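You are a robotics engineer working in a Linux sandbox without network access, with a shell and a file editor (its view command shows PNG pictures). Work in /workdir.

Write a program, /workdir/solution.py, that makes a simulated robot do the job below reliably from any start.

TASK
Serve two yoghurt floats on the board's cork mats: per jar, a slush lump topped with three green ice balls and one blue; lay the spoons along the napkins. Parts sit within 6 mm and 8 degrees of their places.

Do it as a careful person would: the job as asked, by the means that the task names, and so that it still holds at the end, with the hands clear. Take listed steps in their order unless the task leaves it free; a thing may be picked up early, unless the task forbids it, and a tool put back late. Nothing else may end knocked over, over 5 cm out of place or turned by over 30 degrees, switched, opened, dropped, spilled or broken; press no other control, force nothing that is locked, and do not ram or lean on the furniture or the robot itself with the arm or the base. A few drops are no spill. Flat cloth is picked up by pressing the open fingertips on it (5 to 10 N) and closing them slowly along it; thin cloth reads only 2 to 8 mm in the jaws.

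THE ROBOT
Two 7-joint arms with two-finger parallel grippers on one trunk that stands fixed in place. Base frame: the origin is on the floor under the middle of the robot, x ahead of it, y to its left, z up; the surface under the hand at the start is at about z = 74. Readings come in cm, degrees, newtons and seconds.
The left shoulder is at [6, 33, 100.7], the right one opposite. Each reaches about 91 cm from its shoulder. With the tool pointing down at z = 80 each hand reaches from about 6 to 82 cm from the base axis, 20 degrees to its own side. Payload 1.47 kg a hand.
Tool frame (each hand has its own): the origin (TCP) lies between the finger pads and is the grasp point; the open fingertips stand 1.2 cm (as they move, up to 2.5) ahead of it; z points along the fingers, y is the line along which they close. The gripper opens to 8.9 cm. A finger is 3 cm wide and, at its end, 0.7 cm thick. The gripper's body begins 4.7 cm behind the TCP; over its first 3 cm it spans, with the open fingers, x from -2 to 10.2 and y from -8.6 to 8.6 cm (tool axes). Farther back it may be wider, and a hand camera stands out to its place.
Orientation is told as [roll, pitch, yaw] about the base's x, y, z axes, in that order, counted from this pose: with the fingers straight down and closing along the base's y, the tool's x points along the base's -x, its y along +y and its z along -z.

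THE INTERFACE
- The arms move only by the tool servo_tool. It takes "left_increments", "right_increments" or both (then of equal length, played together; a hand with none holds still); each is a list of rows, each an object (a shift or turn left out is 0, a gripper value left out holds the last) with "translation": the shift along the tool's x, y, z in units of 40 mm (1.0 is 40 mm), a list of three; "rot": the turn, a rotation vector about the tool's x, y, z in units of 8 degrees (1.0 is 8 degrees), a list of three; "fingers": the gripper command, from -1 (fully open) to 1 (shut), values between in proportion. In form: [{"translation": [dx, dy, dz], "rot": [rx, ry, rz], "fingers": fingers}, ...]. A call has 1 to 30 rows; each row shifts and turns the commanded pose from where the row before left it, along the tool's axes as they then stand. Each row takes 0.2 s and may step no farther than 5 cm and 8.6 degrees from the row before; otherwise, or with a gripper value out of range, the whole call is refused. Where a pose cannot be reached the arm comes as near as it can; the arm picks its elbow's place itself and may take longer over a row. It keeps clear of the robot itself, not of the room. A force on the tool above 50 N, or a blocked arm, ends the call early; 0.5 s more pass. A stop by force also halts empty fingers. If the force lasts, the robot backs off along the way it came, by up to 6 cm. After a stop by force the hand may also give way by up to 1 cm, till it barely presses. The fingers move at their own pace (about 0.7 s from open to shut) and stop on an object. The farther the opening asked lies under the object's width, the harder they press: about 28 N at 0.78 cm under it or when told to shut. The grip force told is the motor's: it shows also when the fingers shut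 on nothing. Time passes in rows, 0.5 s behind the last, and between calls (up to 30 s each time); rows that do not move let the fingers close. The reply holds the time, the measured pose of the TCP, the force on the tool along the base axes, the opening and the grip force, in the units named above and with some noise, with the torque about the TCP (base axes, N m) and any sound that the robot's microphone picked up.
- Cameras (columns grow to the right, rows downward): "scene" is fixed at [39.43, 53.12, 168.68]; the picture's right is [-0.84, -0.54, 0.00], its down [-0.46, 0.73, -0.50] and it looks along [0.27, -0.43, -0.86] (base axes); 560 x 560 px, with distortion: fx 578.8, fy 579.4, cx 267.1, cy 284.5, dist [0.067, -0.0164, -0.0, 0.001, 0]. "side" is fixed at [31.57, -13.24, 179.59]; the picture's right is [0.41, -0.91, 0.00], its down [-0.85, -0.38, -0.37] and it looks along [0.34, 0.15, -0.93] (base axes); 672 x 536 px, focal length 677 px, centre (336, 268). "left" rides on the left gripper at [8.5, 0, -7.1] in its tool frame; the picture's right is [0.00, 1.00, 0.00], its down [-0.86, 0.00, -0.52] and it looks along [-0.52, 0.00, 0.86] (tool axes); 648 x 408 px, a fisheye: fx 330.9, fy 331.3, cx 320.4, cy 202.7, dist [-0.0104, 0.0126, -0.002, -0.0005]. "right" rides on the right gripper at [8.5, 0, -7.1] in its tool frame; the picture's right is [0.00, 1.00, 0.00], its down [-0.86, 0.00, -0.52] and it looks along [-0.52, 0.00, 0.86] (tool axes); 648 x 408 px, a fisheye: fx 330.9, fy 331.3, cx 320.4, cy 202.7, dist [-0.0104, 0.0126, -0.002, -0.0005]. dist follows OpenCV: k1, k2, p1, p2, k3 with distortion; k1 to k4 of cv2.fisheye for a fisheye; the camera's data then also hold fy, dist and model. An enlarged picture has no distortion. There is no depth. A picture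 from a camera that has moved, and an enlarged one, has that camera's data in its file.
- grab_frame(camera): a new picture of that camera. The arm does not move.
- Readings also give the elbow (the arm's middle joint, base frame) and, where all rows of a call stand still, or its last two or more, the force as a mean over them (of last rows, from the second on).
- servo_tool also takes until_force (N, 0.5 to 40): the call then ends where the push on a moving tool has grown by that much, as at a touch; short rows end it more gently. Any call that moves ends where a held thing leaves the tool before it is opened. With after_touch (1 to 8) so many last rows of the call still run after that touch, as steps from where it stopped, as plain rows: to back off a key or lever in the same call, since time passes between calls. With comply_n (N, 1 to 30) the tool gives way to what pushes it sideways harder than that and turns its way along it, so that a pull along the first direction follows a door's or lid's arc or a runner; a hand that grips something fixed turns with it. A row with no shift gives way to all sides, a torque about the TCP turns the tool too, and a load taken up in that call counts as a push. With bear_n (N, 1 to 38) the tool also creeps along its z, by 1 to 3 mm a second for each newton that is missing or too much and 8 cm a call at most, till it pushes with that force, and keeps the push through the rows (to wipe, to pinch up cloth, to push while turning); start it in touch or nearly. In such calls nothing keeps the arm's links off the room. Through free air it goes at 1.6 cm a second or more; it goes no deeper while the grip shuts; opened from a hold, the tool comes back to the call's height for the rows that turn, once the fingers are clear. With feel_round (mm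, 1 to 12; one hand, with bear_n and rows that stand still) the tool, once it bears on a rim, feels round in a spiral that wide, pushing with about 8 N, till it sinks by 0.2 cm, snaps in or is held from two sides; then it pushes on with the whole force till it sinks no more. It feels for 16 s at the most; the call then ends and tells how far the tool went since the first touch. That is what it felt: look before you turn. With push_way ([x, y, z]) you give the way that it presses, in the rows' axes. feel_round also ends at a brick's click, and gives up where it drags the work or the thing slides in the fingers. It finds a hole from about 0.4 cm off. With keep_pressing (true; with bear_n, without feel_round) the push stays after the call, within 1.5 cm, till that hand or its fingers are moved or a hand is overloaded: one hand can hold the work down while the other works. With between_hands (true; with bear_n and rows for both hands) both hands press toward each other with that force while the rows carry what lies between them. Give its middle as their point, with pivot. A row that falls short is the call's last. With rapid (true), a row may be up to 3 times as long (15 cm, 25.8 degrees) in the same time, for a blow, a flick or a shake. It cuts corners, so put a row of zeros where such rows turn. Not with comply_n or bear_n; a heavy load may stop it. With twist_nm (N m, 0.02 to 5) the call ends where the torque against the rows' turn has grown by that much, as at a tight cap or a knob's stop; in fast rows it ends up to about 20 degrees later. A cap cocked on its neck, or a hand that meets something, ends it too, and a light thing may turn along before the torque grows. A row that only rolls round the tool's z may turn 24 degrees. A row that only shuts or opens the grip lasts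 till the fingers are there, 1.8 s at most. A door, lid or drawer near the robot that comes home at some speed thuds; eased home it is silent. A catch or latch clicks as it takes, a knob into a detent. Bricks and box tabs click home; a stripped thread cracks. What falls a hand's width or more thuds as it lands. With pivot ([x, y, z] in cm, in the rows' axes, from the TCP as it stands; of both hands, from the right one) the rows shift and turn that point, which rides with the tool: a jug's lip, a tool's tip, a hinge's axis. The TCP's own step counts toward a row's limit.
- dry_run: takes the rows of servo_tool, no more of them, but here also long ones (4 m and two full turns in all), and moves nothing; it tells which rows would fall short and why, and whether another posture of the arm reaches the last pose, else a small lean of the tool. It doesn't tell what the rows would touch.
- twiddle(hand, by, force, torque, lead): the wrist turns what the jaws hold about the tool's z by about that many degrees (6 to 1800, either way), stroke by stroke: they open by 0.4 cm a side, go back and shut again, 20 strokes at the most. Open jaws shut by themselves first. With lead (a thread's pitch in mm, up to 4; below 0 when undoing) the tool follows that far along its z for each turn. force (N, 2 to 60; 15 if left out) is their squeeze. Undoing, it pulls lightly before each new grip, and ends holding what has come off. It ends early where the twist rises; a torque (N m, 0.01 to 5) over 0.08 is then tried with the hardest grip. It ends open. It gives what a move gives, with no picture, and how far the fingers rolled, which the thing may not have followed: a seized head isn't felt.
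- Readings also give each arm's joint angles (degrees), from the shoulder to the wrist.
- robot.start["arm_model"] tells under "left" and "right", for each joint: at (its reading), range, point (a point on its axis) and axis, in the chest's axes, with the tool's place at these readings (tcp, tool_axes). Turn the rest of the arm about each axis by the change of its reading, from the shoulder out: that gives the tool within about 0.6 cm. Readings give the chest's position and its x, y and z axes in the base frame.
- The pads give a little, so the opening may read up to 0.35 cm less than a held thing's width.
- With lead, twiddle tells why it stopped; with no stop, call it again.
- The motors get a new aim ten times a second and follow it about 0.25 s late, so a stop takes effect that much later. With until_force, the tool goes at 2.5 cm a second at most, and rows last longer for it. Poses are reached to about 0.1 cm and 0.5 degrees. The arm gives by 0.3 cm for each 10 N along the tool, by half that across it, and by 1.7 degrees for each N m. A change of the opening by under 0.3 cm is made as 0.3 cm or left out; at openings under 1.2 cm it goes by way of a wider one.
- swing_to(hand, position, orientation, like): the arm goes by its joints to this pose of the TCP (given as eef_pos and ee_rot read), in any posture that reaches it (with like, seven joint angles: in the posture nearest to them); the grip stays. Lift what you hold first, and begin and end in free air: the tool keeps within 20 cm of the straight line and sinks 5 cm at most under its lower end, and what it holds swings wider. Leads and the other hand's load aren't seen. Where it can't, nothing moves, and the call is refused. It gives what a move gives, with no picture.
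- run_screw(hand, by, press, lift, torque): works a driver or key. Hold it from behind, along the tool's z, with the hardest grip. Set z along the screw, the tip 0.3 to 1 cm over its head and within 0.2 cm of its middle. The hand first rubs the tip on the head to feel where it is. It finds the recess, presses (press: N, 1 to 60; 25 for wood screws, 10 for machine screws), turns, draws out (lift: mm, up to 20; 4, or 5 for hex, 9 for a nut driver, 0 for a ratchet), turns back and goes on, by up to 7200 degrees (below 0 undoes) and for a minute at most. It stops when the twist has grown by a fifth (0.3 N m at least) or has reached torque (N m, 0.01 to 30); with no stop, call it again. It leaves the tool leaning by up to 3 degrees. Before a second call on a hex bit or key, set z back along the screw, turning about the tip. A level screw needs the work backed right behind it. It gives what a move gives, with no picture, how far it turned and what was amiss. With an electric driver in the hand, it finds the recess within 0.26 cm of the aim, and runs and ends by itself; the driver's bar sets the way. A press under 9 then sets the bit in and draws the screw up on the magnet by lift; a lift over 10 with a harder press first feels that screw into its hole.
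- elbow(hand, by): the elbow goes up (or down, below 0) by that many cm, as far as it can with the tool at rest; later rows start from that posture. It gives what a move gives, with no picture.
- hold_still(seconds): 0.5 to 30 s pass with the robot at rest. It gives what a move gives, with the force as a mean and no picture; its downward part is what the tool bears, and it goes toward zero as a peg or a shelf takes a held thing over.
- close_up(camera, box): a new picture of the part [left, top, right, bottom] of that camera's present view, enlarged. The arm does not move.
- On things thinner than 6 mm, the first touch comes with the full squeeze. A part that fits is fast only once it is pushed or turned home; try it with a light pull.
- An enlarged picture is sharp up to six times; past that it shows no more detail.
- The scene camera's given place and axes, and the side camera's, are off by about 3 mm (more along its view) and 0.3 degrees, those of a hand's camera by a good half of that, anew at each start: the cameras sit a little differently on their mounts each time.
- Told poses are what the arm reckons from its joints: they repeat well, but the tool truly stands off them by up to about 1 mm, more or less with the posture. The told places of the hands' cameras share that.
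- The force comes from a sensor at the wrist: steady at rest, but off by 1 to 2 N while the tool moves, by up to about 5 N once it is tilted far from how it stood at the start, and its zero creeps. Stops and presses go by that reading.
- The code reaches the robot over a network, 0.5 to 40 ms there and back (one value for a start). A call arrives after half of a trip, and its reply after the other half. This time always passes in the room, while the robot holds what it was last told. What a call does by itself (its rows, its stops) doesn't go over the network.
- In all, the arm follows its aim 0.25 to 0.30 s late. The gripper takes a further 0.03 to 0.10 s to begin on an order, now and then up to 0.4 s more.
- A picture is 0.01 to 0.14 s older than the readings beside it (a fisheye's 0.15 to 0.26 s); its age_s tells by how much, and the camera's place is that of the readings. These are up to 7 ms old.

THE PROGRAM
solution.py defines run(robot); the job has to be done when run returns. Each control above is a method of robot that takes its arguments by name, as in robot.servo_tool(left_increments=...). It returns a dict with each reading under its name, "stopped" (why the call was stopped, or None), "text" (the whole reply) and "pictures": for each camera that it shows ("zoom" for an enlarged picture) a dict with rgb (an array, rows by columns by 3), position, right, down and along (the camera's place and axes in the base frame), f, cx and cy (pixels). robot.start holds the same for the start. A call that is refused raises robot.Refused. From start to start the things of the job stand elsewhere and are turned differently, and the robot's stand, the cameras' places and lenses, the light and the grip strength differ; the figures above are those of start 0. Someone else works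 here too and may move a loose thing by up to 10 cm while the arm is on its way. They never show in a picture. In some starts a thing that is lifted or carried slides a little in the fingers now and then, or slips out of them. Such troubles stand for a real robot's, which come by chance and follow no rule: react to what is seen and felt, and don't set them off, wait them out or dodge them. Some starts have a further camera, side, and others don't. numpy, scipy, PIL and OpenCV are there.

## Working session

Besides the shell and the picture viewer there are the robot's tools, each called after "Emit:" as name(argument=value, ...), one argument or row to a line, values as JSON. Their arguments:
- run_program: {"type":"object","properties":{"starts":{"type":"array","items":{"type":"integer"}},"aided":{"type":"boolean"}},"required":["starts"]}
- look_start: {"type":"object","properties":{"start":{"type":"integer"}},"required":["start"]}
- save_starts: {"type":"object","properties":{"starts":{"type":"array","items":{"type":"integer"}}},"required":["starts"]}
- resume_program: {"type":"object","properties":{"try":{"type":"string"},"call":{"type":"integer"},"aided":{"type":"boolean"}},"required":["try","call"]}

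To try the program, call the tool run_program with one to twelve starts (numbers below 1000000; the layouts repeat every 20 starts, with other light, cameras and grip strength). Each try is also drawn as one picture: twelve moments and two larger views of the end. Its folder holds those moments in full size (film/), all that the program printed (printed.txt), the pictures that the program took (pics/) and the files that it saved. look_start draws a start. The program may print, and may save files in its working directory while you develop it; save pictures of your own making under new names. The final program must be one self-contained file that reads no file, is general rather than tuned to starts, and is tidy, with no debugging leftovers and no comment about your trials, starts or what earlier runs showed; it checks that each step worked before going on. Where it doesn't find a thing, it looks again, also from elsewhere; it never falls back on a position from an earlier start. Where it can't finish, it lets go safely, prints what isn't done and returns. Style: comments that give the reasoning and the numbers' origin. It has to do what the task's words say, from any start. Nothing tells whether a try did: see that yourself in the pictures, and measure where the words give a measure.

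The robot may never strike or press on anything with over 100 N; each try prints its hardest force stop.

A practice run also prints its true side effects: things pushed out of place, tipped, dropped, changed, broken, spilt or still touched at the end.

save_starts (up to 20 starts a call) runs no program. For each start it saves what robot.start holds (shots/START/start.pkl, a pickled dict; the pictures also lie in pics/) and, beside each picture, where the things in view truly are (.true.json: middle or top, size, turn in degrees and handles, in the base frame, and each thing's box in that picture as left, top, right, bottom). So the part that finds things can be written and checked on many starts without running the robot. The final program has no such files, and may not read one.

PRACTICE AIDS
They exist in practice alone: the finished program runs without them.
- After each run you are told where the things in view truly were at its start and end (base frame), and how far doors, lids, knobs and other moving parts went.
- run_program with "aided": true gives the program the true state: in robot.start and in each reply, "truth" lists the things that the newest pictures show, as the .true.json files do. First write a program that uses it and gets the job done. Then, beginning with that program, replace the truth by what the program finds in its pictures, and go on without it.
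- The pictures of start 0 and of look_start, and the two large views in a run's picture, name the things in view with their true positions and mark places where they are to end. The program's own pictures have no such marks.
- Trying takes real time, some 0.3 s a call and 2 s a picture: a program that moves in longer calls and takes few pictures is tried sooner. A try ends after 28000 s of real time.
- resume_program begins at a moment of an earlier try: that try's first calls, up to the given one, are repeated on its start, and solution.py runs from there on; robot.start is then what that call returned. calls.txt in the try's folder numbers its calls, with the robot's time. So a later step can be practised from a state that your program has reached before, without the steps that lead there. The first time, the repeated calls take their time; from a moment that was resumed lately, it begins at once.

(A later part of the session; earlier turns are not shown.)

```bash
cd /workdir && cat src/d_find.py
```

```text
# ---------------------------------------------------------------------------------------------
# Finding the things: a coarse match on a top view gives candidates, and one counts only if its
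# whole outline then fits the pictures at a height where such a thing can lie.

def outline_of(kind):
    """The function that gives a thing's edges, for a view and a place.  Balls and lumps have no
    yaw; their fourth number is by how much they look larger than they usually do."""
    def ball(view, place):
        size, step = 1.15 + place[3], 0.2 if kind == "green" else 0.12
        return [Edge(silhouette(view, place[:3], size, size, (size, size)), kind, step, 0.03)]

    def lump(view, place):
        points = silhouette(view, place[:3], 2.55 + place[3], HALF[kind] + place[3], (0.9, 0.9))
        return [Edge(points, "slush", 0.25, 0.08)]

    def jar(view, place):
        rim = place[:3] + RIM * CIRCLE + [0.0, 0.0, HALF[kind] - 0.1]
        return [Edge(rim, "light", 0.12, 0.1, "line")]

    def spoon(view, place):
        u0, u1, v0, v1 = BOWL
        bowl = CIRCLE[::2] * [u1, (v1 - v0) / 2, 0.0] + [0.0, (v0 + v1) / 2, 0.1]
        return [Edge(to_room(place, loop(HANDLE, 0.2) + [0.0, 0.0, 0.2]), "tan", 0.1, 0.06),
                Edge(to_room(place, bowl), "steel", 0.2, 0.06, "either")]

    def board(view, place):
        cork = [MAT_RADIUS * CIRCLE + [u, 0.0, 0.0] for u in MATS]
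        return ([Edge(to_room(place, loop(box)), "light", 0.5) for box in NAPKINS]
                + [Edge(to_room(place, mat), "tan", 0.2, 0.15) for mat in cork])

    def rest(view, place):
        return [Edge(to_room(place, loop(REST)), "red", 0.2, 0.15)]

    def card(view, place):
        top = 6.0 * np.array([np.tan(np.radians(CARD_LEAN)), 0.0, 1.0])
        left, right = np.array([[0.0, CARD_HALF, 0.0], [0.0, -CARD_HALF, 0.0]])
        return [Edge(to_room(place, chain(a, b, 0.5)), "light", 0.15, 0.15)
                for a, b in ((left + top, left), (left, right), (right, right + top))]

    return dict(jar=jar, lump=lump, spoon=spoon, board=board, rest=rest, card=card).get(kind, ball)


def nearest(views, place, count):
    """The views that show a place from nearest, of those that show it at all."""
    around = place[:3] + 2.0 * CIRCLE[None, ::10]
    showing = [view for view in views if view.sample("light", around)[1].mean() > 0.3]
    return sorted(showing, key=lambda view: np.linalg.norm(view.eye - place[:3]))[:count]


def looks_like(view, kind, place):
    """Whether the colour within a fitted outline is that of the kind."""
    middle, radius = {"jar": (-1.0, 2.0), "lump": (0.5, 1.6)}.get(kind, (0.0, 0.8))
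    points = np.linspace(0.2, 1.0, 4)[:, None, None] * radius * CIRCLE[::4] + [0.0, 0.0, middle]
    if kind == "spoon":
        points = chain((0.0, -6.0, 0.4), (0.0, 1.0, 0.4))[None]

    def colour(feature):
        values, seen = view.sample(feature, to_room(place, points))
        return np.median(values[seen]) if seen.any() else np.nan

    # The dish and the board are darker than any of them, unless the hand is near and shades them.
    if not colour("light") > np.interp(view.eye[2] - place[2], (12.0, 30.0), (0.2, 0.55)):
        return False
    if kind in BALLS:
        return colour(kind) > (0.25 if kind == "green" else 0.12)
    if kind == "spoon":
        return colour("cream") > 0.35 and colour("green") > -0.05
    creamy = colour("cream") > 0.28 and colour("red") < 0.27 and colour("green") < 0.22
    return creamy or colour("burnt") > 0.5


def refit(views, kind, guess, search=0.6, expected=True):
    """The fit of a thing that lies about at the guess, or None if it is not there.  Where none is
    expected, each of its edges has to show, unless nearly all of the outline does."""
    spoon = kind == "spoon"
    guess = np.r_[guess[:3], guess[3] if spoon else 0.0]
    found = fit(views, outline_of(kind), guess, (search, search, 0.0, 5.0 * spoon),
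                (1.0, 1.0, 0.5, 10.0) if spoon else (1.0, 1.0, 0.2, 0.04))
    enough = 0.4 if kind in BALLS else 0.55       # the balls' colours tell much by themselves
    shown = found.agree if expected or found.agree > 0.7 else found.weakest
    if shown < enough or found.cover < 0.5 or abs(found.place[2] - guess[2]) > 2.0:
        return None
    # A jar that is expected may be full already, so its colour tells nothing.
    return found if expected and kind == "jar" or looks_like(views[-1], kind, found.place) else None


def upside_down(view, spoon):
    """Whether a spoon that is seen from above shows its back.  That mirrors the room's lamps half
    a radius from the bowl's middle toward them; the hollow side does so as far the other way."""
    disc = np.linspace(0.1, 0.9, 9)[:, None, None] * CIRCLE[1:]
    u0, u1, v0, v1 = BOWL
    points = disc * [u1, (v1 - v0) / 2, 0.0] + [0.0, (v0 + v1) / 2, 0.0]
    light = view.sample("light", to_room(spoon, points))[0]
    glint = np.maximum(light - np.median(light), 0.0) ** 2
    return (glint * (disc @ axes_of(spoon) @ LAMPS - 0.1)).sum() > 0.0


def bowl_edges(view, spoon):
    """How sharply a spoon's bowl shows at the weaker of its sides, and between them.  An edge
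    reads 0.05 or more; bare ground and soft shadows read 0.02 at most."""
    us, vs = np.arange(-1.5, 1.6, 0.1), np.arange(4.7, 5.8, 0.2)
    points = to_room(spoon, np.stack(np.broadcast_arrays(us, vs[:, None], 0.1), -1))
    light, cream = (view.sample(feature, points)[0] for feature in ("light", "cream"))
    bends = np.median(np.abs(np.diff([np.log(light + 0.05), cream], 2)).sum(0), 0)
    return min(bends[:5].max(), bends[-5:].max()), bends[5:-5].max()


def sight_put(view, kind, guess):
    """The jar or spoon that was put at the guess, as a view from above shows it, or None.  A
    spoon that fell before may have been taken end for end, on its edge or upside down."""
    found = refit([view], kind, guess, 1.0 if kind == "jar" else 1.6)
    if found is None or kind == "jar":
        return found and Thing(kind, found.place)
    place = found.place
    if max(bowl_edges(view, place)) < 0.035:
        place = np.r_[to_room(place, [0.0, 2.0 * MID_HANDLE, 0.0]), place[3] + 180.0]
    sides, between = bowl_edges(view, place)
    on_edge = sides < 0.035 and between > 0.1
    return Thing(kind, place, tilt=90.0 if on_edge else 180.0 * upside_down(view, place))


def ring(inner, outer):
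    return lambda u, v: (np.hypot(u, v) >= inner) & (np.hypot(u, v) <= outer)


def candidates(views, kind, area, floor):
    """Rough places where a thing of the kind may lie, at about the height of that floor."""
    def blobs(feature, z, top, radius, least):
        image = np.clip(top_view(views, feature, z) / top, 0.0, 1.0)
        within, around = ring(0.0, 0.85 * radius), ring(radius + 0.4, radius + 1.0)
        found = matches(image, area, lambda u, v: (within(u, v), around(u, v)), radius + 1.0, least,
                        1.6 * radius)
        return [np.array([x, y, z, 0.0]) for x, y, _ in found]

    z = floor + HALF[kind]
    if kind in BALLS:
        return blobs(kind, z, 0.35 if kind == "green" else 0.22, RADIUS[kind], 0.25)
    if kind == "lump":
        return blobs("slush", z + 0.4, 0.9, RADIUS[kind], 0.15)
    if kind == "jar":
        image = np.clip(top_view(views, "line", z + HALF[kind]) / 0.2, 0.0, 1.0)
        on, inner, outer = ring(3.0, 3.4), ring(2.3, 2.7), ring(3.7, 4.1)
        found = matches(image, area, lambda u, v: (on(u, v), inner(u, v), outer(u, v)), 4.25, 0.1, 2.0)
        return [np.array([x, y, z, 0.0]) for x, y, _ in found]

    def handle(u, v):
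        return [outside((middle - 0.3, middle + 0.3, -4.4, 4.4), u, v) < 0.0
                for middle in (0.0, -1.0, 1.0)]

    guesses = []
    for z in (z + 1.6, z):    # on its rest or on the board, or fallen on the table
        found = matches(top_view(views, "tan", z), area, handle, 4.75, 0.04, 2.5, np.arange(0, 180, 6.0))
        guesses += [np.r_[[x, y, z] - MID_HANDLE * unit(yaw + end + 90.0), yaw + end]
                    for x, y, yaw in found for end in (0.0, 180.0)]
    return guesses


def find(views, kind, area, floor=TABLE, known=()):
    """The places of all things of a kind that the views show, the clearest first.  The views are
    tried singly, as the two cameras disagree by up to 0.4 cm from afar."""
    fits = []
    for n, guess in enumerate([*known, *candidates(views, kind, area, floor)]):
        for farther, view in enumerate(nearest(views, guess, 3)):
            found = refit([view], kind, guess, 1.0, n < len(known))
            if found:         # a slanting view also fits at a wrong height, so it counts less
                fits.append((found.agree + 0.3 * found.weakest - 0.2 * farther, found))
                break
    things = []
    for _, found in sorted(fits, key=lambda item: -item[0]):
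        grip = to_room(found.place, [0.0, MID_HANDLE * (kind == "spoon"), 0.0])
        if all(other.beside(grip) > (2.0 if kind == "spoon" else 0.5) for other in things):
            things.append(Thing(kind, found.place))
    return [thing.place for thing in things]


def find_sunk_lump(view, jar, before):
    """The lump in a jar that is seen from above, in a list; empty if it has none.  It is as cream
    as the yoghurt, but casts a shadow on that.  It may lie flat, lean on the glass or stand on
    its edge.  Then its top is told from its underside by the rounder corners, once: a stroke
    does not turn it round from how it stood before."""
    def fit_at(tilt, yaw):
        def outline(view, place):
            axis = cos * UP + sin * unit(place[3])
            return [Edge(silhouette(view, place[:3], 2.5, 1.33, LUMP_EDGES, axis), "light", 0.1, 0.07)]

        sin, cos = np.sin(np.radians(tilt)), np.cos(np.radians(tilt))
        z = jar[2] + LUMP_IN_JAR + (RADIUS["lump"] - HALF["lump"]) * bool(tilt)
        found = fit([view], outline, np.r_[jar[:2], z, yaw], (1.3, 1.3, 0.0, 0.0),
                    (2.0, 2.0, 0.05, 10.0))
        return found.agree - 0.1 * bool(tilt), Thing("lump", found.place, True, tilt)

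    fits = [fit_at(0.0, 0.0)]
    if fits[0][0] < 0.8:
        yaws = before.place[3] + np.arange(-75.0, 76.0, 15.0) if before and before.tilt else HEADINGS
        fits += itertools.starmap(fit_at, itertools.product((45.0, 57.0, 68.0, 90.0, 95.0), yaws))
    agree, lump = max(fits, key=lambda found: found[0])
    find_sunk_lump.last = agree, lump
    return [lump] if agree > 0.65 else []


def slide_of(view, kind, middle):
    """How far a ball or lump that was taken at the tool-frame point middle has slid toward the
    fingertips; None if it is gone.  One view can't tell which way it slid, as the outline is too
    lumpy to give its distance, so that is taken to be downward."""
    def in_room(place):
        return np.r_[view.pose[:3] + tool_axes(view.pose) @ place[:3], place[3]]

    found = fit([view], lambda view, place: outline_of(kind)(view, in_room(place)), np.r_[middle, 0.0],
                (0.0, 0.0, 1.0, 0.15), (0.02, 0.05, 1.0, 0.1))
    slide_of.last = found
    if found.agree > 0.35 and looks_like(view, kind, in_room(found.place)):
        return found.place[2] - middle[2]
    return None


def fit_board(views, guess, search):
    return fit(views, outline_of("board"), guess, (search, search, 0.0, 4.0 * search),
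               (1.0, 1.0, 0.01, 5.0))


def find_board(views, area, yaws):
    """The board is the one large reddish thing.  Turned half round it would still have its
    napkins and one mat in place, so several candidates are compared."""
    def pattern(u, v):
        edge = outside(BOARD, u, v)
        paper = np.min([outside(box, u, v) for box in NAPKINS], 0) < 0.0
        return (edge < 0.0) & ~paper, paper | ((edge > 0.0) & (edge < 1.0))

    image = np.clip((top_view(views, "red", BOARD_TOP) - 0.12) / 0.2, 0.0, 1.0)
    guesses = []
    for x, y, yaw in matches(image, area, pattern, 18.5, 0.2, 5.0, yaws)[:3]:
        guess = np.array([x, y, BOARD_TOP, yaw])
        between_napkins = np.mean(NAPKINS, 0)[:2].mean()
        guesses += [guess, np.r_[to_room(guess, [2 * between_napkins, 0.0, 0.0]), yaw + 180.0]]
    fits = [fit_board(views, guess, 1.5) for guess in guesses
            if np.abs(wrap(guess[3] - yaws)).min() < 10.0]
    best = max(fits, key=lambda found: found.agree, default=None)
    return best.place if best and best.agree > 0.45 else None     # jars may cover both mats


def find_rest(views, area, yaw):
    """Off the board, the rest is the only wooden thing that large.  It is all but square, so its
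    yaw has to be known roughly."""
    def pattern(u, v):
        edge = outside(REST, u, v)
        return edge < 0.0, (edge > 0.5) & (edge < 1.5)

    image = np.clip((top_view(views, "red", REST_TOP) - 0.12) / 0.2, 0.0, 1.0)
    for x, y, turn in matches(image, area, pattern, 8.0, 0.5, 5.0, yaw + np.arange(-42, 43, 6.0))[:3]:
        guess = np.array([x, y, REST_TOP, turn])
        found = fit(nearest(views, guess, 2), outline_of("rest"), guess, (0.8, 0.8, 0.0, 6.0),
                    (1.0, 1.0, 0.01, 5.0))
        if found.agree > 0.5:
            return found.place
    return None


def find_card(views, area):
    """The card is the only pale thing that wide; it faces the robot."""
    def pattern(u, v):
        edge = outside((0.0, 3.0, -CARD_HALF, CARD_HALF), u, v)
        return edge < 0.0, (edge > 0.0) & (edge < 2.0) & (u < 3.0)

    image = np.clip(top_view(views, "cream", TABLE) / 0.15, 0.0, 1.0)
    for x, y, yaw in matches(image, area, pattern, 23.5, 0.3, 5.0, np.arange(-30, 31, 3.0))[:3]:
        found = fit(views, outline_of("card"), [x, y, TABLE, yaw], (1.0, 1.5, 0.0, 2.0),
                    (1.0, 1.0, 0.01, 3.0))
        if found.agree > 0.4:
            return found.place
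    return None


def hide_card(view, card):
    """The card shows balls and jars too.  It is hidden strip by strip, as the fisheye bends it."""
    if card is not None:
        top = CARD_HEIGHT * np.array([np.tan(np.radians(CARD_LEAN)), 0.0, 1.0])
        for v in np.arange(-CARD_HALF, CARD_HALF, 3.0):
            sides = [chain((0.0, side, 0.0), top + (0.0, side, 0.0), 4.0) for side in (v, v + 3.0)]
            view.hide(to_room(card, np.vstack(sides)))


def bare_table(views):
    """The cells that show nothing but the table, and the table's whole top."""
    light = top_view(views, "light", TABLE)
    bare = (top_view(views, "tint", TABLE) < 0.085) & (light > 0.65 * np.median(light))
    labels = ndimage.label(ndimage.binary_opening(bare, iterations=4))[0]
    largest = labels == np.bincount(labels[labels > 0], minlength=1).argmax()
    top = np.zeros(bare.shape, np.uint8)
    cv2.fillConvexPoly(top, cv2.convexHull(cv2.findNonZero(np.uint8(largest))), 1)
    return bare, ndimage.binary_erosion(top, iterations=4)
```

```bash
cd /workdir && sed -n 1,345p src/f_job.py
```

```text
# ---------------------------------------------------------------------------------------------
# The job.

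# Places of the left camera (x, y, heading, tilt) that between them show the working area; the
# right one takes their mirror images, in an order that keeps the two hands apart.
SURVEY = ((44.0, 38.0, 0.0, 18.0), (69.0, 38.0, 0.0, 26.0), (70.0, 12.0, -10.0, 26.0),
          (45.0, 12.0, -10.0, 18.0))
SURVEY_ORDER = ((0, 0), (1, 1), (2, 1), (1, 2), (0, 3), (3, 0))
SURVEY_HEIGHT = 111.0
ABOVE = {"jar": 19.0, "spoon": 24.0}      # a camera this far above them has its fingers clear


@dataclass(eq=False)
class Slot:
    """One place of the finished dish, as an offset from the board or from a jar's slot."""
    name: str
    kind: str
    offset: tuple
    jar: "Slot" = None
    waiting: tuple = None     # a ball's offset until its jar is full
    thing: Thing = None

    def goal(self, board, waiting=False):
        jar = self.jar and self.jar.thing
        base = board if jar is None else np.r_[jar.place[:3], board[3]]
        return Goal(np.r_[to_room(base, self.waiting if waiting else self.offset), board[3]], jar)

    def suits(self, thing, board, within):
        """Whether a thing lies that near this place, and a spoon turned by as little."""
        goal = self.goal(board).place
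        turned = abs(wrap(thing.place[3] - goal[3])) * (self.kind == "spoon")
        off = max(apart(thing.place, goal), (turned + thing.tilt) / 13.0)
        return thing.kind == self.kind and off < within


def recipe():
    """The slots in the card's order."""
    jars = [Slot(f"jar {n}", "jar", (u, 0.0, HALF["jar"] - MAT_DEPTH)) for n, u in enumerate(MATS, 1)]
    lumps = [Slot(f"lump in {jar.name}", "lump", (0.0, 0.0, LUMP_IN_JAR), jar) for jar in jars]
    on_lump = [0.0, 0.0, LUMP_IN_JAR + HALF["lump"] + HALF["green"]]
    balls = [Slot(f"{kind} ball in {jar.name}", kind, TOPPING_RADIUS * unit(angle) + on_lump, jar,
                  AT_WALL * unit(waiting) + on_lump)
             for jar in jars for kind, angle, waiting in TOPPING]
    spoons = [Slot(f"spoon {n}", "spoon", ((box[0] + box[1]) / 2, 0.1, HALF["spoon"]))
              for n, box in enumerate(NAPKINS, 1)]
    return jars + lumps + balls + spoons


@dataclass
class Load:
    """A thing in the fingers."""
    arm: Arm
    thing: Thing
    hold: Hold
    middle: np.ndarray        # its middle in the tool frame
    gap: float                # the opening with it there

    def place(self):
        pose = self.arm.aim
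        return np.r_[pose[:3] + tool_axes(pose) @ self.middle, pose[3] - self.hold.heading]

    def points(self):
        return to_room(self.place(), skin(self.thing.kind))


class Job:
    def __init__(self, robot):
        self.robot, self.link = robot, Link(robot)
        self.arms = [Arm(self.link, hand) for hand in HANDS]
        self.room, self.slots = Room(), recipe()
        self.tuning = {}          # for each arm, its camera's shift and colour cast
        self.load = None
        self.strokes = 60         # strokes left to mend with; a lump or a ball takes up to three

    def note(self, *what):
        pass

    # Looking.

    def photo(self, arm):
        arm.settle()
        picture = self.robot.grab_frame(camera=arm.hand)["pictures"][arm.hand]
        return View(picture, arm.aim, arm.gap)

    def look(self, arm):
        return self.photo(arm).calibrate(*self.tuning[arm])

    def sweep(self):
        """Views of the whole table; the first sweep also calibrates the cameras."""
        photos = {arm: {} for arm in self.arms}
        for arm in self.arms:
            if arm.askew():
                self.park(arm)
        for pair in SURVEY_ORDER:
            ways = {}
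            for arm, k in zip(self.arms, pair):
                x, y, heading, tilt = SURVEY[k]
                side = SIDE[arm.hand]
                pose = pose_with([x, side * y, SURVEY_HEIGHT], CAMERA, side * heading, tilt)
                ways[arm] = arm.steps([pose], 4.0)
            if self.link.play(ways):
                raise Trouble("an arm was stopped while looking the table over")
            for arm, k in zip(self.arms, pair):
                if k not in photos[arm]:
                    photos[arm][k] = self.photo(arm)
        views = []
        for arm in self.arms:
            own = list(photos[arm].values())
            if arm not in self.tuning:
                shift = fit(own, finger_outline, [0.0] * 3, [0.5] * 3, [0.3] * 3).place
                self.tuning[arm] = shift, table_cast(own)
            views += [view.calibrate(*self.tuning[arm]) for view in own]
        return views

    def hide_jars(self, view):
        for thing in self.room.things:
            if thing.kind == "jar" and thing.served:
                view.hide(to_room(thing.place, skin("jar")))

    def survey(self):
        """Note anew where everything lies that is not served yet."""
        room, views = self.room, self.sweep()
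        bare, room.area = bare_table(views)
        room.card = find_card(views, room.area)
        if room.card is not None:
            room.area &= over_box(room.card, (0.0, 99.0, -CARD_HALF, CARD_HALF), level(TABLE)) > 1.0
        for view in views:
            hide_card(view, room.card)
            self.hide_jars(view)
        yaws = np.arange(0.0, 360.0, 6.0) if room.board is None else (
            room.board[3] + np.arange(-48.0, 49.0, 6.0))
        board = find_board(views, room.area, yaws)
        if board is None:
            raise Trouble("the board is not in view")
        room.board = board
        known = {kind: [thing.place for thing in room.loose(kind)] for kind in KINDS}
        room.things = [thing for thing in room.things if thing.served]
        for kind in KINDS:
            count = sum(slot.kind == kind for slot in self.missing())
            if count:
                places = [place for place in find(views, kind, room.area, known=known[kind])
                          if all(apart(place, thing.place) > 1.5 for thing in room.things if thing.served)]
                room.things += [Thing(kind, place) for place in places[:count]]
        # At first the spoons lie on their rest and tell its yaw.
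        alike = [spoon.place for spoon in room.loose("spoon")] if room.rest is None else [room.rest]
        if alike:
            off_board = room.area & (over_box(board, BOARD, level(TABLE)) > 3.0)
            rest = find_rest(views, off_board, alike[0][3])
            room.rest = room.rest if rest is None else rest
        room.map_clutter(bare)
        for thing in room.things:
            if not thing.served:
                thing.place = room.resting(thing.kind, thing.place)
                for slot in self.missing():
                    if slot.jar is None and slot.suits(thing, board, 0.7):
                        slot.thing, thing.served = thing, True

    def overlook(self, arm, point, height, heading=None):
        """A view straight down on a point, from at least that far above it."""
        heading = arm.aim[3] if heading is None else heading
        options = np.array(list(itertools.product(np.arange(-180.0, 181.0, 15.0),
                                                  (16.0, 24.0, 32.0, 40.0), (0.0, 2.0, 4.0))))
        poses = np.array([pose_with(point + [0.0, 0.0, height + higher], CAMERA, heading + turn, tilt)
                          for turn, tilt, higher in options])
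        gap = None if self.load else OPEN
        scores = rate(self.room, arm, poses, *self.bulk(arm, gap))
        scores -= np.abs(options - [0.0, 16.0, 0.0]) @ [0.02, 0.02, 0.1]
        if not np.isfinite(scores.max()):
            raise Trouble("no view from above can be reached")
        self.travel(arm, poses[scores.argmax()], gap)
        return self.look(arm)

    def look_past_jars(self, arm, thing):
        """A view of a thing, or None if too much of it is seen through a served jar."""
        view, points = self.look(arm), to_room(thing.place, skin(thing.kind))[None]
        shown = view.sample("light", points)[1].sum()
        self.hide_jars(view)
        return view if view.sample("light", points)[1].sum() > 0.7 * shown else None

    def check_load(self, stopped=None):
        """Make sure that the load is still held as it was taken."""
        load = self.load
        kind, gap = load.thing.kind, load.arm.gap
        low, high = JAWS[kind].holding
        if "left the tool" in (stopped or "") or not low < gap < high:
            self.load = None
            raise Trouble(f"the {kind} is not in the fingers")
        slide = 4.0 * (load.gap - gap)        # a jar narrows by 0.25 cm for each cm of its height
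        if kind == "jar" and slide > 1.0:
            load.middle -= slide * UP @ tool_axes(load.arm.aim)
            load.gap = gap
            raise Trouble("the jar slid down in the fingers")

    def carries_jar(self):
        return self.load is not None and self.load.thing.kind == "jar"

    # Moving.

    def bulk(self, arm, gap=None):
        """The hand with its load as tool-frame points, and the things that are part of it."""
        cloud = np.vstack(gripper(arm.gap if gap is None else gap))
        if self.load is None:
            return cloud, ()
        held = (self.load.points() - arm.aim[:3]) @ tool_axes(arm.aim)
        return np.vstack([cloud, held]), (self.load.thing,)

    def go(self, arm, *way, step=4.0, gap=None):
        """Move through free air, and make sure of having arrived with the load."""
        poses = arm.steps(way, step)
        # A jar that slips is caught again by its neck, and that ends no call.  It goes in legs of
        # two rows, so that it is not dragged far before the opening shows it.
        leg = 2 if self.carries_jar() else len(poses)
        for first in range(0, len(poses), leg):
            stopped = arm.play(poses[first:first + leg], gap)
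            if self.load:
                self.check_load(stopped)
            if stopped:
                break
        if stopped or np.linalg.norm(arm.measured()[:3] - way[-1][:3]) > 1.5:
            raise Trouble(f"the {arm.hand} arm did not arrive: {stopped}")

    def go_round(self, arm, pose, gap=None):
        """Go to a pose by a way that keeps clear of everything."""
        # Tilted further at mid range, the tool lines up with the forearm and the wrist flips.
        upright = apart(arm.aim, pose) > 12.0 and not self.carries_jar()
        tilts = (24.0, 90.0) if upright else (90.0,)
        heights, step = (TRAVEL, TRAVEL + 5.0), 4.0
        if self.load:
            # Low and slowly: what slips out from under 4 cm stays upright, and a ball that is
            # lost at 10 cm/s rolls less than 5 cm.  A jar needs room to slide unnoticed.
            hanging = arm.aim[2] - self.load.points()[:, 2].min() + 0.7 * self.carries_jar()
            heights, step = hanging + BOARD_TOP + np.array([0.9, 2.3, 4.3, 10.3, 14.0]), 2.0
        cloud, skip = self.bulk(arm, gap)
        first, *way = route(self.room, arm, pose, cloud, heights, tilts, skip)
        if first[2] > arm.aim[2] + 0.1:
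            self.go(arm, first, step=step / 2)
        self.go(arm, *way, step=step, gap=gap)

    def travel(self, arm, pose, gap=None):
        """The same, with a second try in the arm's best posture.  A swing would spill a jar."""
        try:
            self.go_round(arm, pose, gap)
        except OutOfReach:
            if self.carries_jar():
                raise
            arm.rise(arm.home[2])
            arm.swing_home()
            self.go_round(arm, pose, gap)

    def park(self, arm):
        """Stand aside, high and on the arm's own side."""
        if np.abs(arm.aim - arm.home).max() > 2.0:
            self.travel(arm, arm.home, OPEN)
        if arm.askew():
            arm.swing_home()

    def make_ready(self, arm):
        """Leave the table to this arm, in a posture from which it reaches all of its range."""
        for other in self.arms:
            if other is not arm or arm.askew():
                self.park(other)

    def nearest_arm(self, place):
        return min(self.arms, key=lambda arm: apart(arm.shoulder, place))

    # Taking and putting.

    def take(self, plan):
        arm, thing, kind = plan.arm, plan.thing, plan.thing.kind
        jaws = JAWS[kind]

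        def grasp():
            return pose_for(arm, kind, plan.hold, Goal(thing.place))

        def sighted(views):
            found = refit(views, kind, thing.place)
            if found is None:
                raise Trouble(f"the {kind} is not where it was")
            return self.room.resting(kind, found.place)

        far = None
        # Only from about straight above does a rim show evenly all round, and a height not matter.
        if kind != "jar" and plan.hold.tilt >= 0.0:
            self.travel(arm, raised(grasp()), OPEN)
            far = self.look_past_jars(arm, thing)
        far = far or self.overlook(arm, thing.place[:3], ABOVE["jar"], grasp()[3])
        thing.place = sighted([far])
        # A second look, with the fingertips just above it, is as late as a look can be.
        above = {"jar": 7.0, "spoon": 5.0}.get(kind, 3.5)
        self.travel(arm, shifted(grasp(), [0.0, 0.0, above]), max(jaws.wide, 5.0))
        near = self.look_past_jars(arm, thing)
        if near:
            place = sighted([near])
            if apart(place, thing.place) > 0.5:
                thing.place = place
            elif kind != "jar":
                thing.place = sighted([far, near])
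        pose = grasp()
        self.go(arm, shifted(pose, [0.0, 0.0, above - 0.7]), gap=jaws.wide)
        # What a spoon lies on that is neither in its forks nor on the board is only guessed, so
        # the fingers feel for it.
        doubt = 0.9 * (kind == "spoon" and thing.place[2] < SADDLE + HALF[kind] - 0.1)
        if arm.feel(shifted(pose, -doubt * UP), 4.0, 0.3):
            if arm.aim[2] > pose[2] + 0.45 + doubt:
                raise Trouble(f"the fingers met something on the way down to the {kind}")
            arm.move(shifted(arm.aim, 0.25 * UP))
        thing.place[2] += bool(doubt) * (arm.aim[2] - pose[2])
        arm.grip(jaws.asked)
        arm.settle()
        middle = (thing.place[:3] - arm.aim[:3]) @ tool_axes(arm.aim)
        middle[1] = 0.0           # the jaws centre it
        self.load = Load(arm, thing, plan.hold, middle, arm.gap)
        self.check_load()

    def put_pose(self, goal):
        """The best pose for the load at the goal."""
        load = self.load
        kind, family = load.thing.kind, load.hold.family
        choices = [hold for hold in holds(kind) if hold.family == family]
        best = ranked(self.room, load.arm, load.thing, goal, choices, load.middle)
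        if not best:
            raise Trouble(f"the {kind} can't be brought to its place")
        return pose_for(load.arm, kind, best[family][1], goal, load.middle)

    def release(self):
        arm, thing = self.load.arm, self.load.thing
        thing.place, self.load = self.load.place(), None
        arm.grip(JAWS[thing.kind].loose)
        self.go(arm, shifted(arm.aim, [0.0, 0.0, 6.5 if thing.kind == "jar" else 3.0]), step=1.5)

    def set_down(self, pose):
        """Lower the load till it stands, and let it go."""
        arm, kind = self.load.arm, self.load.thing.kind
        near = shifted(pose, [0.0, 0.0, 0.9])
        met = arm.feel(near, 4.0, 0.4)
        if not met:
            arm.trim(near)
            met = arm.feel(shifted(pose, [0.0, 0.0, -0.6]), 2.0, 0.1)
        self.note("down", met, arm.aim - pose)
        if met and arm.aim[2] > pose[2] + 1.5:
            raise Trouble(f"the {kind} met something on the way down")
        self.release()
```

```bash
cd /workdir && sed -n 346,670p src/f_job.py
```

```text
    def put_on_table(self, goal):
        pose = self.put_pose(goal)
        self.travel(self.load.arm, shifted(pose, [0.0, 0.0, 2.0]))
        self.set_down(pose)

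    def put_on_board(self, slot):
        arm = self.load.arm
        pose = self.put_pose(slot.goal(self.room.board))
        self.travel(arm, shifted(pose, [0.0, 0.0, 2.0]))
        view = self.look(arm)
        view.hide(self.load.points())
        self.sight_board(view)
        self.set_down(pose)

    def put_in_jar(self, slot):
        load, room, jar = self.load, self.room, slot.jar.thing
        arm = load.arm
        view = self.overlook(arm, jar.place[:3], ABOVE["jar"], self.put_pose(slot.goal(room.board))[3])
        slide = slide_of(view, slot.kind, load.middle)
        self.note("inhand", load.middle, slide, slide_of.last.agree)
        if slide is None and slot.kind in BALLS:      # round a ball the jaws read as when empty
            raise Trouble(f"the {slot.kind} does not show between the fingers")
        if slide and abs(slide) > 0.3:                # less than that is the measure's scatter
            load.middle[2] += slide
        view.hide(load.points())
        self.sight_jar(view, jar)
        goal = slot.goal(room.board)
        if slot.kind in BALLS:
            goal = drop_point(goal, self.balls_in(slot.jar))
        pose = self.put_pose(goal)
        above = shifted(pose, [0.0, 0.0, 2.5 if slot.kind == "lump" else 0.8])
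        self.go(arm, raised(above, min(arm.aim[2], TRAVEL)), above, step=2.0)
        if arm.feel(pose, 3.0, 0.2):
            self.note("touch", arm.aim - pose)
            pose[2] = arm.aim[2] + 0.1
        arm.trim(pose)
        self.note("aim", load.place()[:3] - jar.place[:3], goal.place[:2] - jar.place[:2], [round(apart(o.thing.place, load.place()), 2) for o in self.within(slot.jar)[1:] if o.thing])
        self.release()

    def roll_over(self, spoon):
        """Give a spoon that lies wrong side up a quarter turn, or first bring it to where that can
        be done.  It slides rather than rolls under a finger, so it goes from hand to hand."""
        room, (giver, taker) = self.room, self.arms
        passing = plan_pass(room, self.arms, spoon, spoon.place, 0.0)
        if passing is None:
            spots = (spot for spot in free_spots(room, spoon)
                     if plan_pass(room, self.arms, spoon, spot.place, 2.0))
            plans = [plan_move(room, self.arms, [spoon], spot) for spot in itertools.islice(spots, 4)]
            plan = max(filter(None, plans), key=lambda plan: plan.score, default=None)
            if plan is None:
                raise Trouble("there is no room to turn a spoon over")
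            self.make_ready(plan.arm)
            self.take(plan)
            self.put_on_table(plan.goal)
            return
        (first_hold, giving), (hold, taking) = passing
        place = spoon.place
        self.make_ready(giver)
        self.take(Plan(0.0, giver, spoon, first_hold, None))
        self.go(giver, shifted(giver.aim, 2.5 * UP), giving, step=1.0)
        self.load = None          # from this height, it may be let go if anything goes wrong
        self.travel(taker, drawn_back(taking, 10.0), JAWS["green"].wide)
        if taker.feel(taking, 4.0, 0.4):
            raise Trouble("the fingers met something on the way to the spoon")
        taker.grip(JAWS["spoon"].asked)
        giver.grip(JAWS["spoon"].wide)
        self.go(giver, drawn_back(giver.aim, 10.0), step=1.5)
        self.park(giver)
        self.load = Load(taker, spoon, hold, hold.middle, taker.gap)
        self.check_load()
        pose = pose_for(taker, "spoon", hold, Goal(place))
        self.go(taker, shifted(pose, 2.5 * UP), step=1.0)
        self.set_down(pose)
        self.look_at_put(taker, spoon, place)     # from its edge it mostly falls right side up

    # Checking and mending.

    def within(self, jar_slot):
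        """The slots of a jar, the lump's first."""
        return [slot for slot in self.slots if slot.jar is jar_slot]

    def balls_in(self, jar_slot):
        return [slot.thing for slot in self.within(jar_slot)[1:] if slot.thing]

    def sight_board(self, view):
        """The board's place as a near view shows it, which is twice as exact as the survey's."""
        self.hide_jars(view)
        board = fit_board([view], self.room.board, 0.6)
        self.note("board", board.place - self.room.board, board.agree, board.cover)
        if board.cover < 0.2:     # a jar in the hand can hide nearly all of it
            return self.room.board
        if board.agree < 0.5 or apart(board.place, self.room.board) > 0.9:
            raise Trouble("the board is not where it was")
        return board.place

    def sight_jar(self, view, jar):
        rim = fit([view], outline_of("jar"), jar.place, (1.0, 1.0, 0.0, 0.0), (2.0, 2.0, 0.02, 0.04))
        self.note("rim", (rim.place - jar.place)[:2], rim.agree, rim.cover)
        if rim.agree < 0.65:      # a rim reads 0.8 or more, a wrong fit under 0.6
            raise Trouble("a jar is not where it was")
        jar.place[:2] = rim.place[:2]

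    def look_at_put(self, arm, thing, place):
        """See how a jar or spoon lies that was put at a place; returns the view."""
        view = self.overlook(arm, place[:3], ABOVE[thing.kind])
        seen = sight_put(view, thing.kind, place)
        if seen is None:
            self.disown(thing)
            raise Trouble(f"the {thing.kind} is not where it was put")
        thing.place, thing.tilt = self.room.resting(thing.kind, seen.place), seen.tilt
        return view

    def disown(self, thing):
        """Count a jar or spoon as loose again."""
        thing.served = False
        for slot in self.slots:
            if slot.thing is thing:
                slot.thing = None

    def check_on_board(self, arm, slot, within):
        """Look at a served jar or spoon.  If it is not that near its place, it is loose again."""
        room, thing = self.room, slot.thing
        view = self.look_at_put(arm, thing, slot.goal(room.board).place)
        room.board = self.sight_board(view)       # in one picture, the camera's errors cancel
        self.note("check", slot.name, thing.place - slot.goal(room.board).place, thing.tilt)
        if not slot.suits(thing, room.board, within):
            self.disown(thing)

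    def look_into(self, arm, jar_slot, heading):
        """The balls in a jar, by kind; while there are none, its lump."""
        jar = jar_slot.thing
        view = self.overlook(arm, jar.place[:3], ABOVE["jar"], heading)
        self.sight_jar(view, jar)
        mouth = np.hypot(MAP_X - jar.place[0], MAP_Y - jar.place[1]) < MOUTH - 0.5
        floor = jar.place[2] + LUMP_IN_JAR + HALF["lump"]
        seen = {kind: [Thing(kind, np.r_[place[:2], floor + HALF[kind], 0.0], True)
                       for place in find([view], kind, mouth, floor)] for kind in BALLS}
        if not any(seen.values()):
            seen["lump"] = find_sunk_lump(view, jar.place, self.within(jar_slot)[0].thing)
        return seen

    def take_stock(self, arm, jar_slot):
        """See what lies in a jar, and match it to the jar's slots."""
        room, jar, within = self.room, jar_slot.thing, self.within(jar_slot)
        known = [slot.kind for slot in within if slot.thing]
        for turn in (0.0, 90.0):      # if something seems to be gone, another side may show it
            seen = self.look_into(arm, jar_slot, arm.aim[3] + turn * np.sign(arm.bearing(jar.place) - arm.aim[3]))
            if all(len(things) >= known.count(kind) for kind, things in seen.items()):
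                break
        # Balls can't pass one another, so they are matched in their order from the blue one on.
        blue_goal = within[-1].goal(room.board).place
        blue = seen["blue"][0].place if seen["blue"] else blue_goal

        def after(first, place):
            return (direction(jar.place, place) - direction(jar.place, first)) % 360.0

        for kind, things in seen.items():
            slots = [slot for slot in within if slot.kind == kind]
            misfit = [[(after(blue, thing.place) - after(blue_goal, slot.goal(room.board).place)) ** 2
                       for thing in things] for slot in slots]
            for slot in slots:
                slot.thing = None
            for i, j in zip(*optimize.linear_sum_assignment(misfit)):
                slots[i].thing = things[j]
        self.note("stock", *[(slot.thing.place - jar.place)[:2] for slot in within if slot.thing], "off", *[round(apart(slot.thing.place, slot.goal(room.board).place), 2) for slot in within if slot.thing], [(slot.thing.place[3], slot.thing.tilt) for slot in within[:1] if slot.thing and slot.thing.tilt])

    def stroke(self, arm, kind, first, last):
        """Rest the shut fingertips lightly on what lies under the first pose, and draw them on."""
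        self.travel(arm, raised(first), 0.0)
        self.go(arm, shifted(first, [0.0, 0.0, 4.0 if kind == "lump" else 2.5]), step=2.0)
        near = shifted(first, [0.0, 0.0, 0.5])
        met = arm.feel(near, 2.5, 0.2)
        if not met:
            arm.trim(near)
            met = arm.feel(shifted(first, [0.0, 0.0, -0.6]), 1.5, 0.07)
        f0 = np.array(arm.read("contact_force")); z0 = arm.aim[2] - first[2]
        if met:
            # The stop leaves the fingers barely touching; each 0.1 cm deeper adds some 1.5 N.
            arm.move(shifted(arm.aim, [0.0, 0.0, -0.15 if kind == "lump" else -0.07]))
            f1 = np.array(arm.read("contact_force"))
            arm.feel(arm.aim + last - first, 5.0, 0.1)
            self.note("stroke", first[3:], (last - first)[:3], z0, f0[2], f1[2], np.array(arm.read("contact_force")))
        else:
            self.note("no stroke", met, z0, f0)
        arm.rise(TRAVEL)

    def next_stroke(self, arm, jar_slot):
        """The stroke that does a jar most good, or None.  Till the last ball is in, the others
        belong against the glass, to leave room for those that are still to fall."""
        (lump, *tops), balls = self.within(jar_slot), self.balls_in(jar_slot)
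        waiting = 0 < len(balls) < len(tops)
        targets = {slot.thing: slot.goal(self.room.board, waiting).place
                   for slot in (tops if balls else [lump]) if slot.thing}
        close = 0.2 if waiting else 0.3 if balls else 0.25
        jar = jar_slot.thing
        if lump.thing and lump.thing.tilt:
            poses = plan_righting(arm, jar, lump.thing)
            self.note("topple", poses)
            return poses and ("lump", *poses)
        if any(apart(thing.place, target) > close for thing, target in targets.items()):
            for thing, by in useful_shifts(jar_slot.thing, targets):
                poses = plan_stroke(arm, jar_slot.thing, thing, set(balls) - {thing}, by)
                if poses is not None:
                    return thing.kind, *poses
            self.note("stuck")
        return None

    def tend(self, arm, jar_slot):
        """Look into a jar and shift what lies amiss, stroke by stroke."""
        if apart(arm.shoulder, jar_slot.thing.place) > 73.0:      # it would have to lean much
            arm = self.nearest_arm(jar_slot.thing.place)
        self.make_ready(arm)
        self.take_stock(arm, jar_slot)
        for _ in range(min(self.strokes, 20)):
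            stroke = self.next_stroke(arm, jar_slot)
            if stroke is None:
                break
            self.strokes -= 1
            self.stroke(arm, *stroke)
            self.take_stock(arm, jar_slot)

    def review(self):
        """Look at all that is served: it may have been moved, or something has fallen in."""
        for slot in self.slots:
            if slot.thing and slot.jar is None:
                arm = self.nearest_arm(slot.thing.place)
                self.make_ready(arm)
                self.check_on_board(arm, slot, 0.5)
                if slot.kind == "jar" and slot.thing:
                    self.tend(arm, slot)

    # The steps.

    def serve(self, slot):
        """One attempt at a slot, or at the first leg of it."""
        room = self.room
        things, goal = room.loose(slot.kind), slot.goal(room.board)
        if not things:
            raise Trouble(f"no {slot.kind} is in view")
        if slot.jar and any(other.thing and other.thing.tilt for other in self.within(slot.jar)):
            raise Trouble(f"the lump in {slot.jar.name} does not lie flat")
        for thing in things:
            if thing.tilt:
                return self.roll_over(thing)
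        in_the_way = [thing for thing in things if apart(thing.place, goal.place) < 4.0]
        plan = plan_move(room, self.arms, in_the_way or things, goal)
        if plan is None:
            raise Trouble(f"no {slot.kind} can be reached")
        self.note("plan", slot.name, plan.arm.hand, plan.thing.place, plan.hold.family, plan.hold.heading, plan.hold.tilt, plan.score)
        self.make_ready(plan.arm)
        if plan.goal is goal and slot.jar is None:        # the hand's own errors then cancel
            room.board = self.sight_board(self.overlook(plan.arm, goal.place[:3], ABOVE[slot.kind]))
        self.take(plan)
        if plan.goal is not goal:
            self.put_on_table(plan.goal)
        elif slot.jar is None:
            self.put_on_board(slot)
            slot.thing, plan.thing.served = plan.thing, True
            self.check_on_board(plan.arm, slot, 0.35)
        else:
            self.put_in_jar(slot)
            slot.thing = plan.thing
            room.things.remove(plan.thing)
            lacking = len(self.missing())
            self.tend(plan.arm, slot.jar)
            if len(self.missing()) > lacking:
                raise Trouble(f"the {slot.kind} did not land in the jar")

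    def clear_hands(self):
        """Put a load back where it came from, or else straight down, and raise the open hands."""
        for _ in range(2):
            with contextlib.suppress(Trouble):
                if self.load:
                    self.put_on_table(Goal(self.load.thing.place))
        if self.load:
            arm = self.load.arm
            arm.feel(shifted(arm.aim, [0.0, 0.0, TABLE - arm.aim[2]]), 3.0, 0.3)
            self.release()
        for arm in self.arms:
            arm.sync()
            if 0.3 < arm.gap and arm.aim[2] < TRAVEL - 1.0:
                arm.grip(min(arm.gap + 1.0, OPEN))
            arm.rise(TRAVEL + 5.0)
            arm.grip(OPEN)

    def missing(self):
        return [slot for slot in self.slots if slot.thing is None]

    def run(self):
        attempts, failures = 48, 0        # 14 things, some of them handled twice
        for _ in range(16):
            try:
                self.clear_hands()
                self.survey()
                self.review()
                while self.missing() and attempts:
                    attempts -= 1
                    self.serve(self.missing()[0])
                    self.room.blur = failures = 0
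                self.review()
                if not (self.missing() and attempts):
                    break
            except (Trouble, self.robot.Refused) as trouble:
                print(f"Looking again: {trouble}.")
                self.room.blur = min(0.4 * failures, 1.0)
                failures += 1
        with contextlib.suppress(Trouble, self.robot.Refused):
            self.clear_hands()
            for arm in self.arms:
                self.park(arm)
        names = [slot.name for slot in self.slots
                 if not (slot.thing and slot.suits(slot.thing, self.room.board, 0.55))]
        print("Not done: " + ", ".join(names) if names else "Both floats are served.")


def run(robot):
    Job(robot).run()
```

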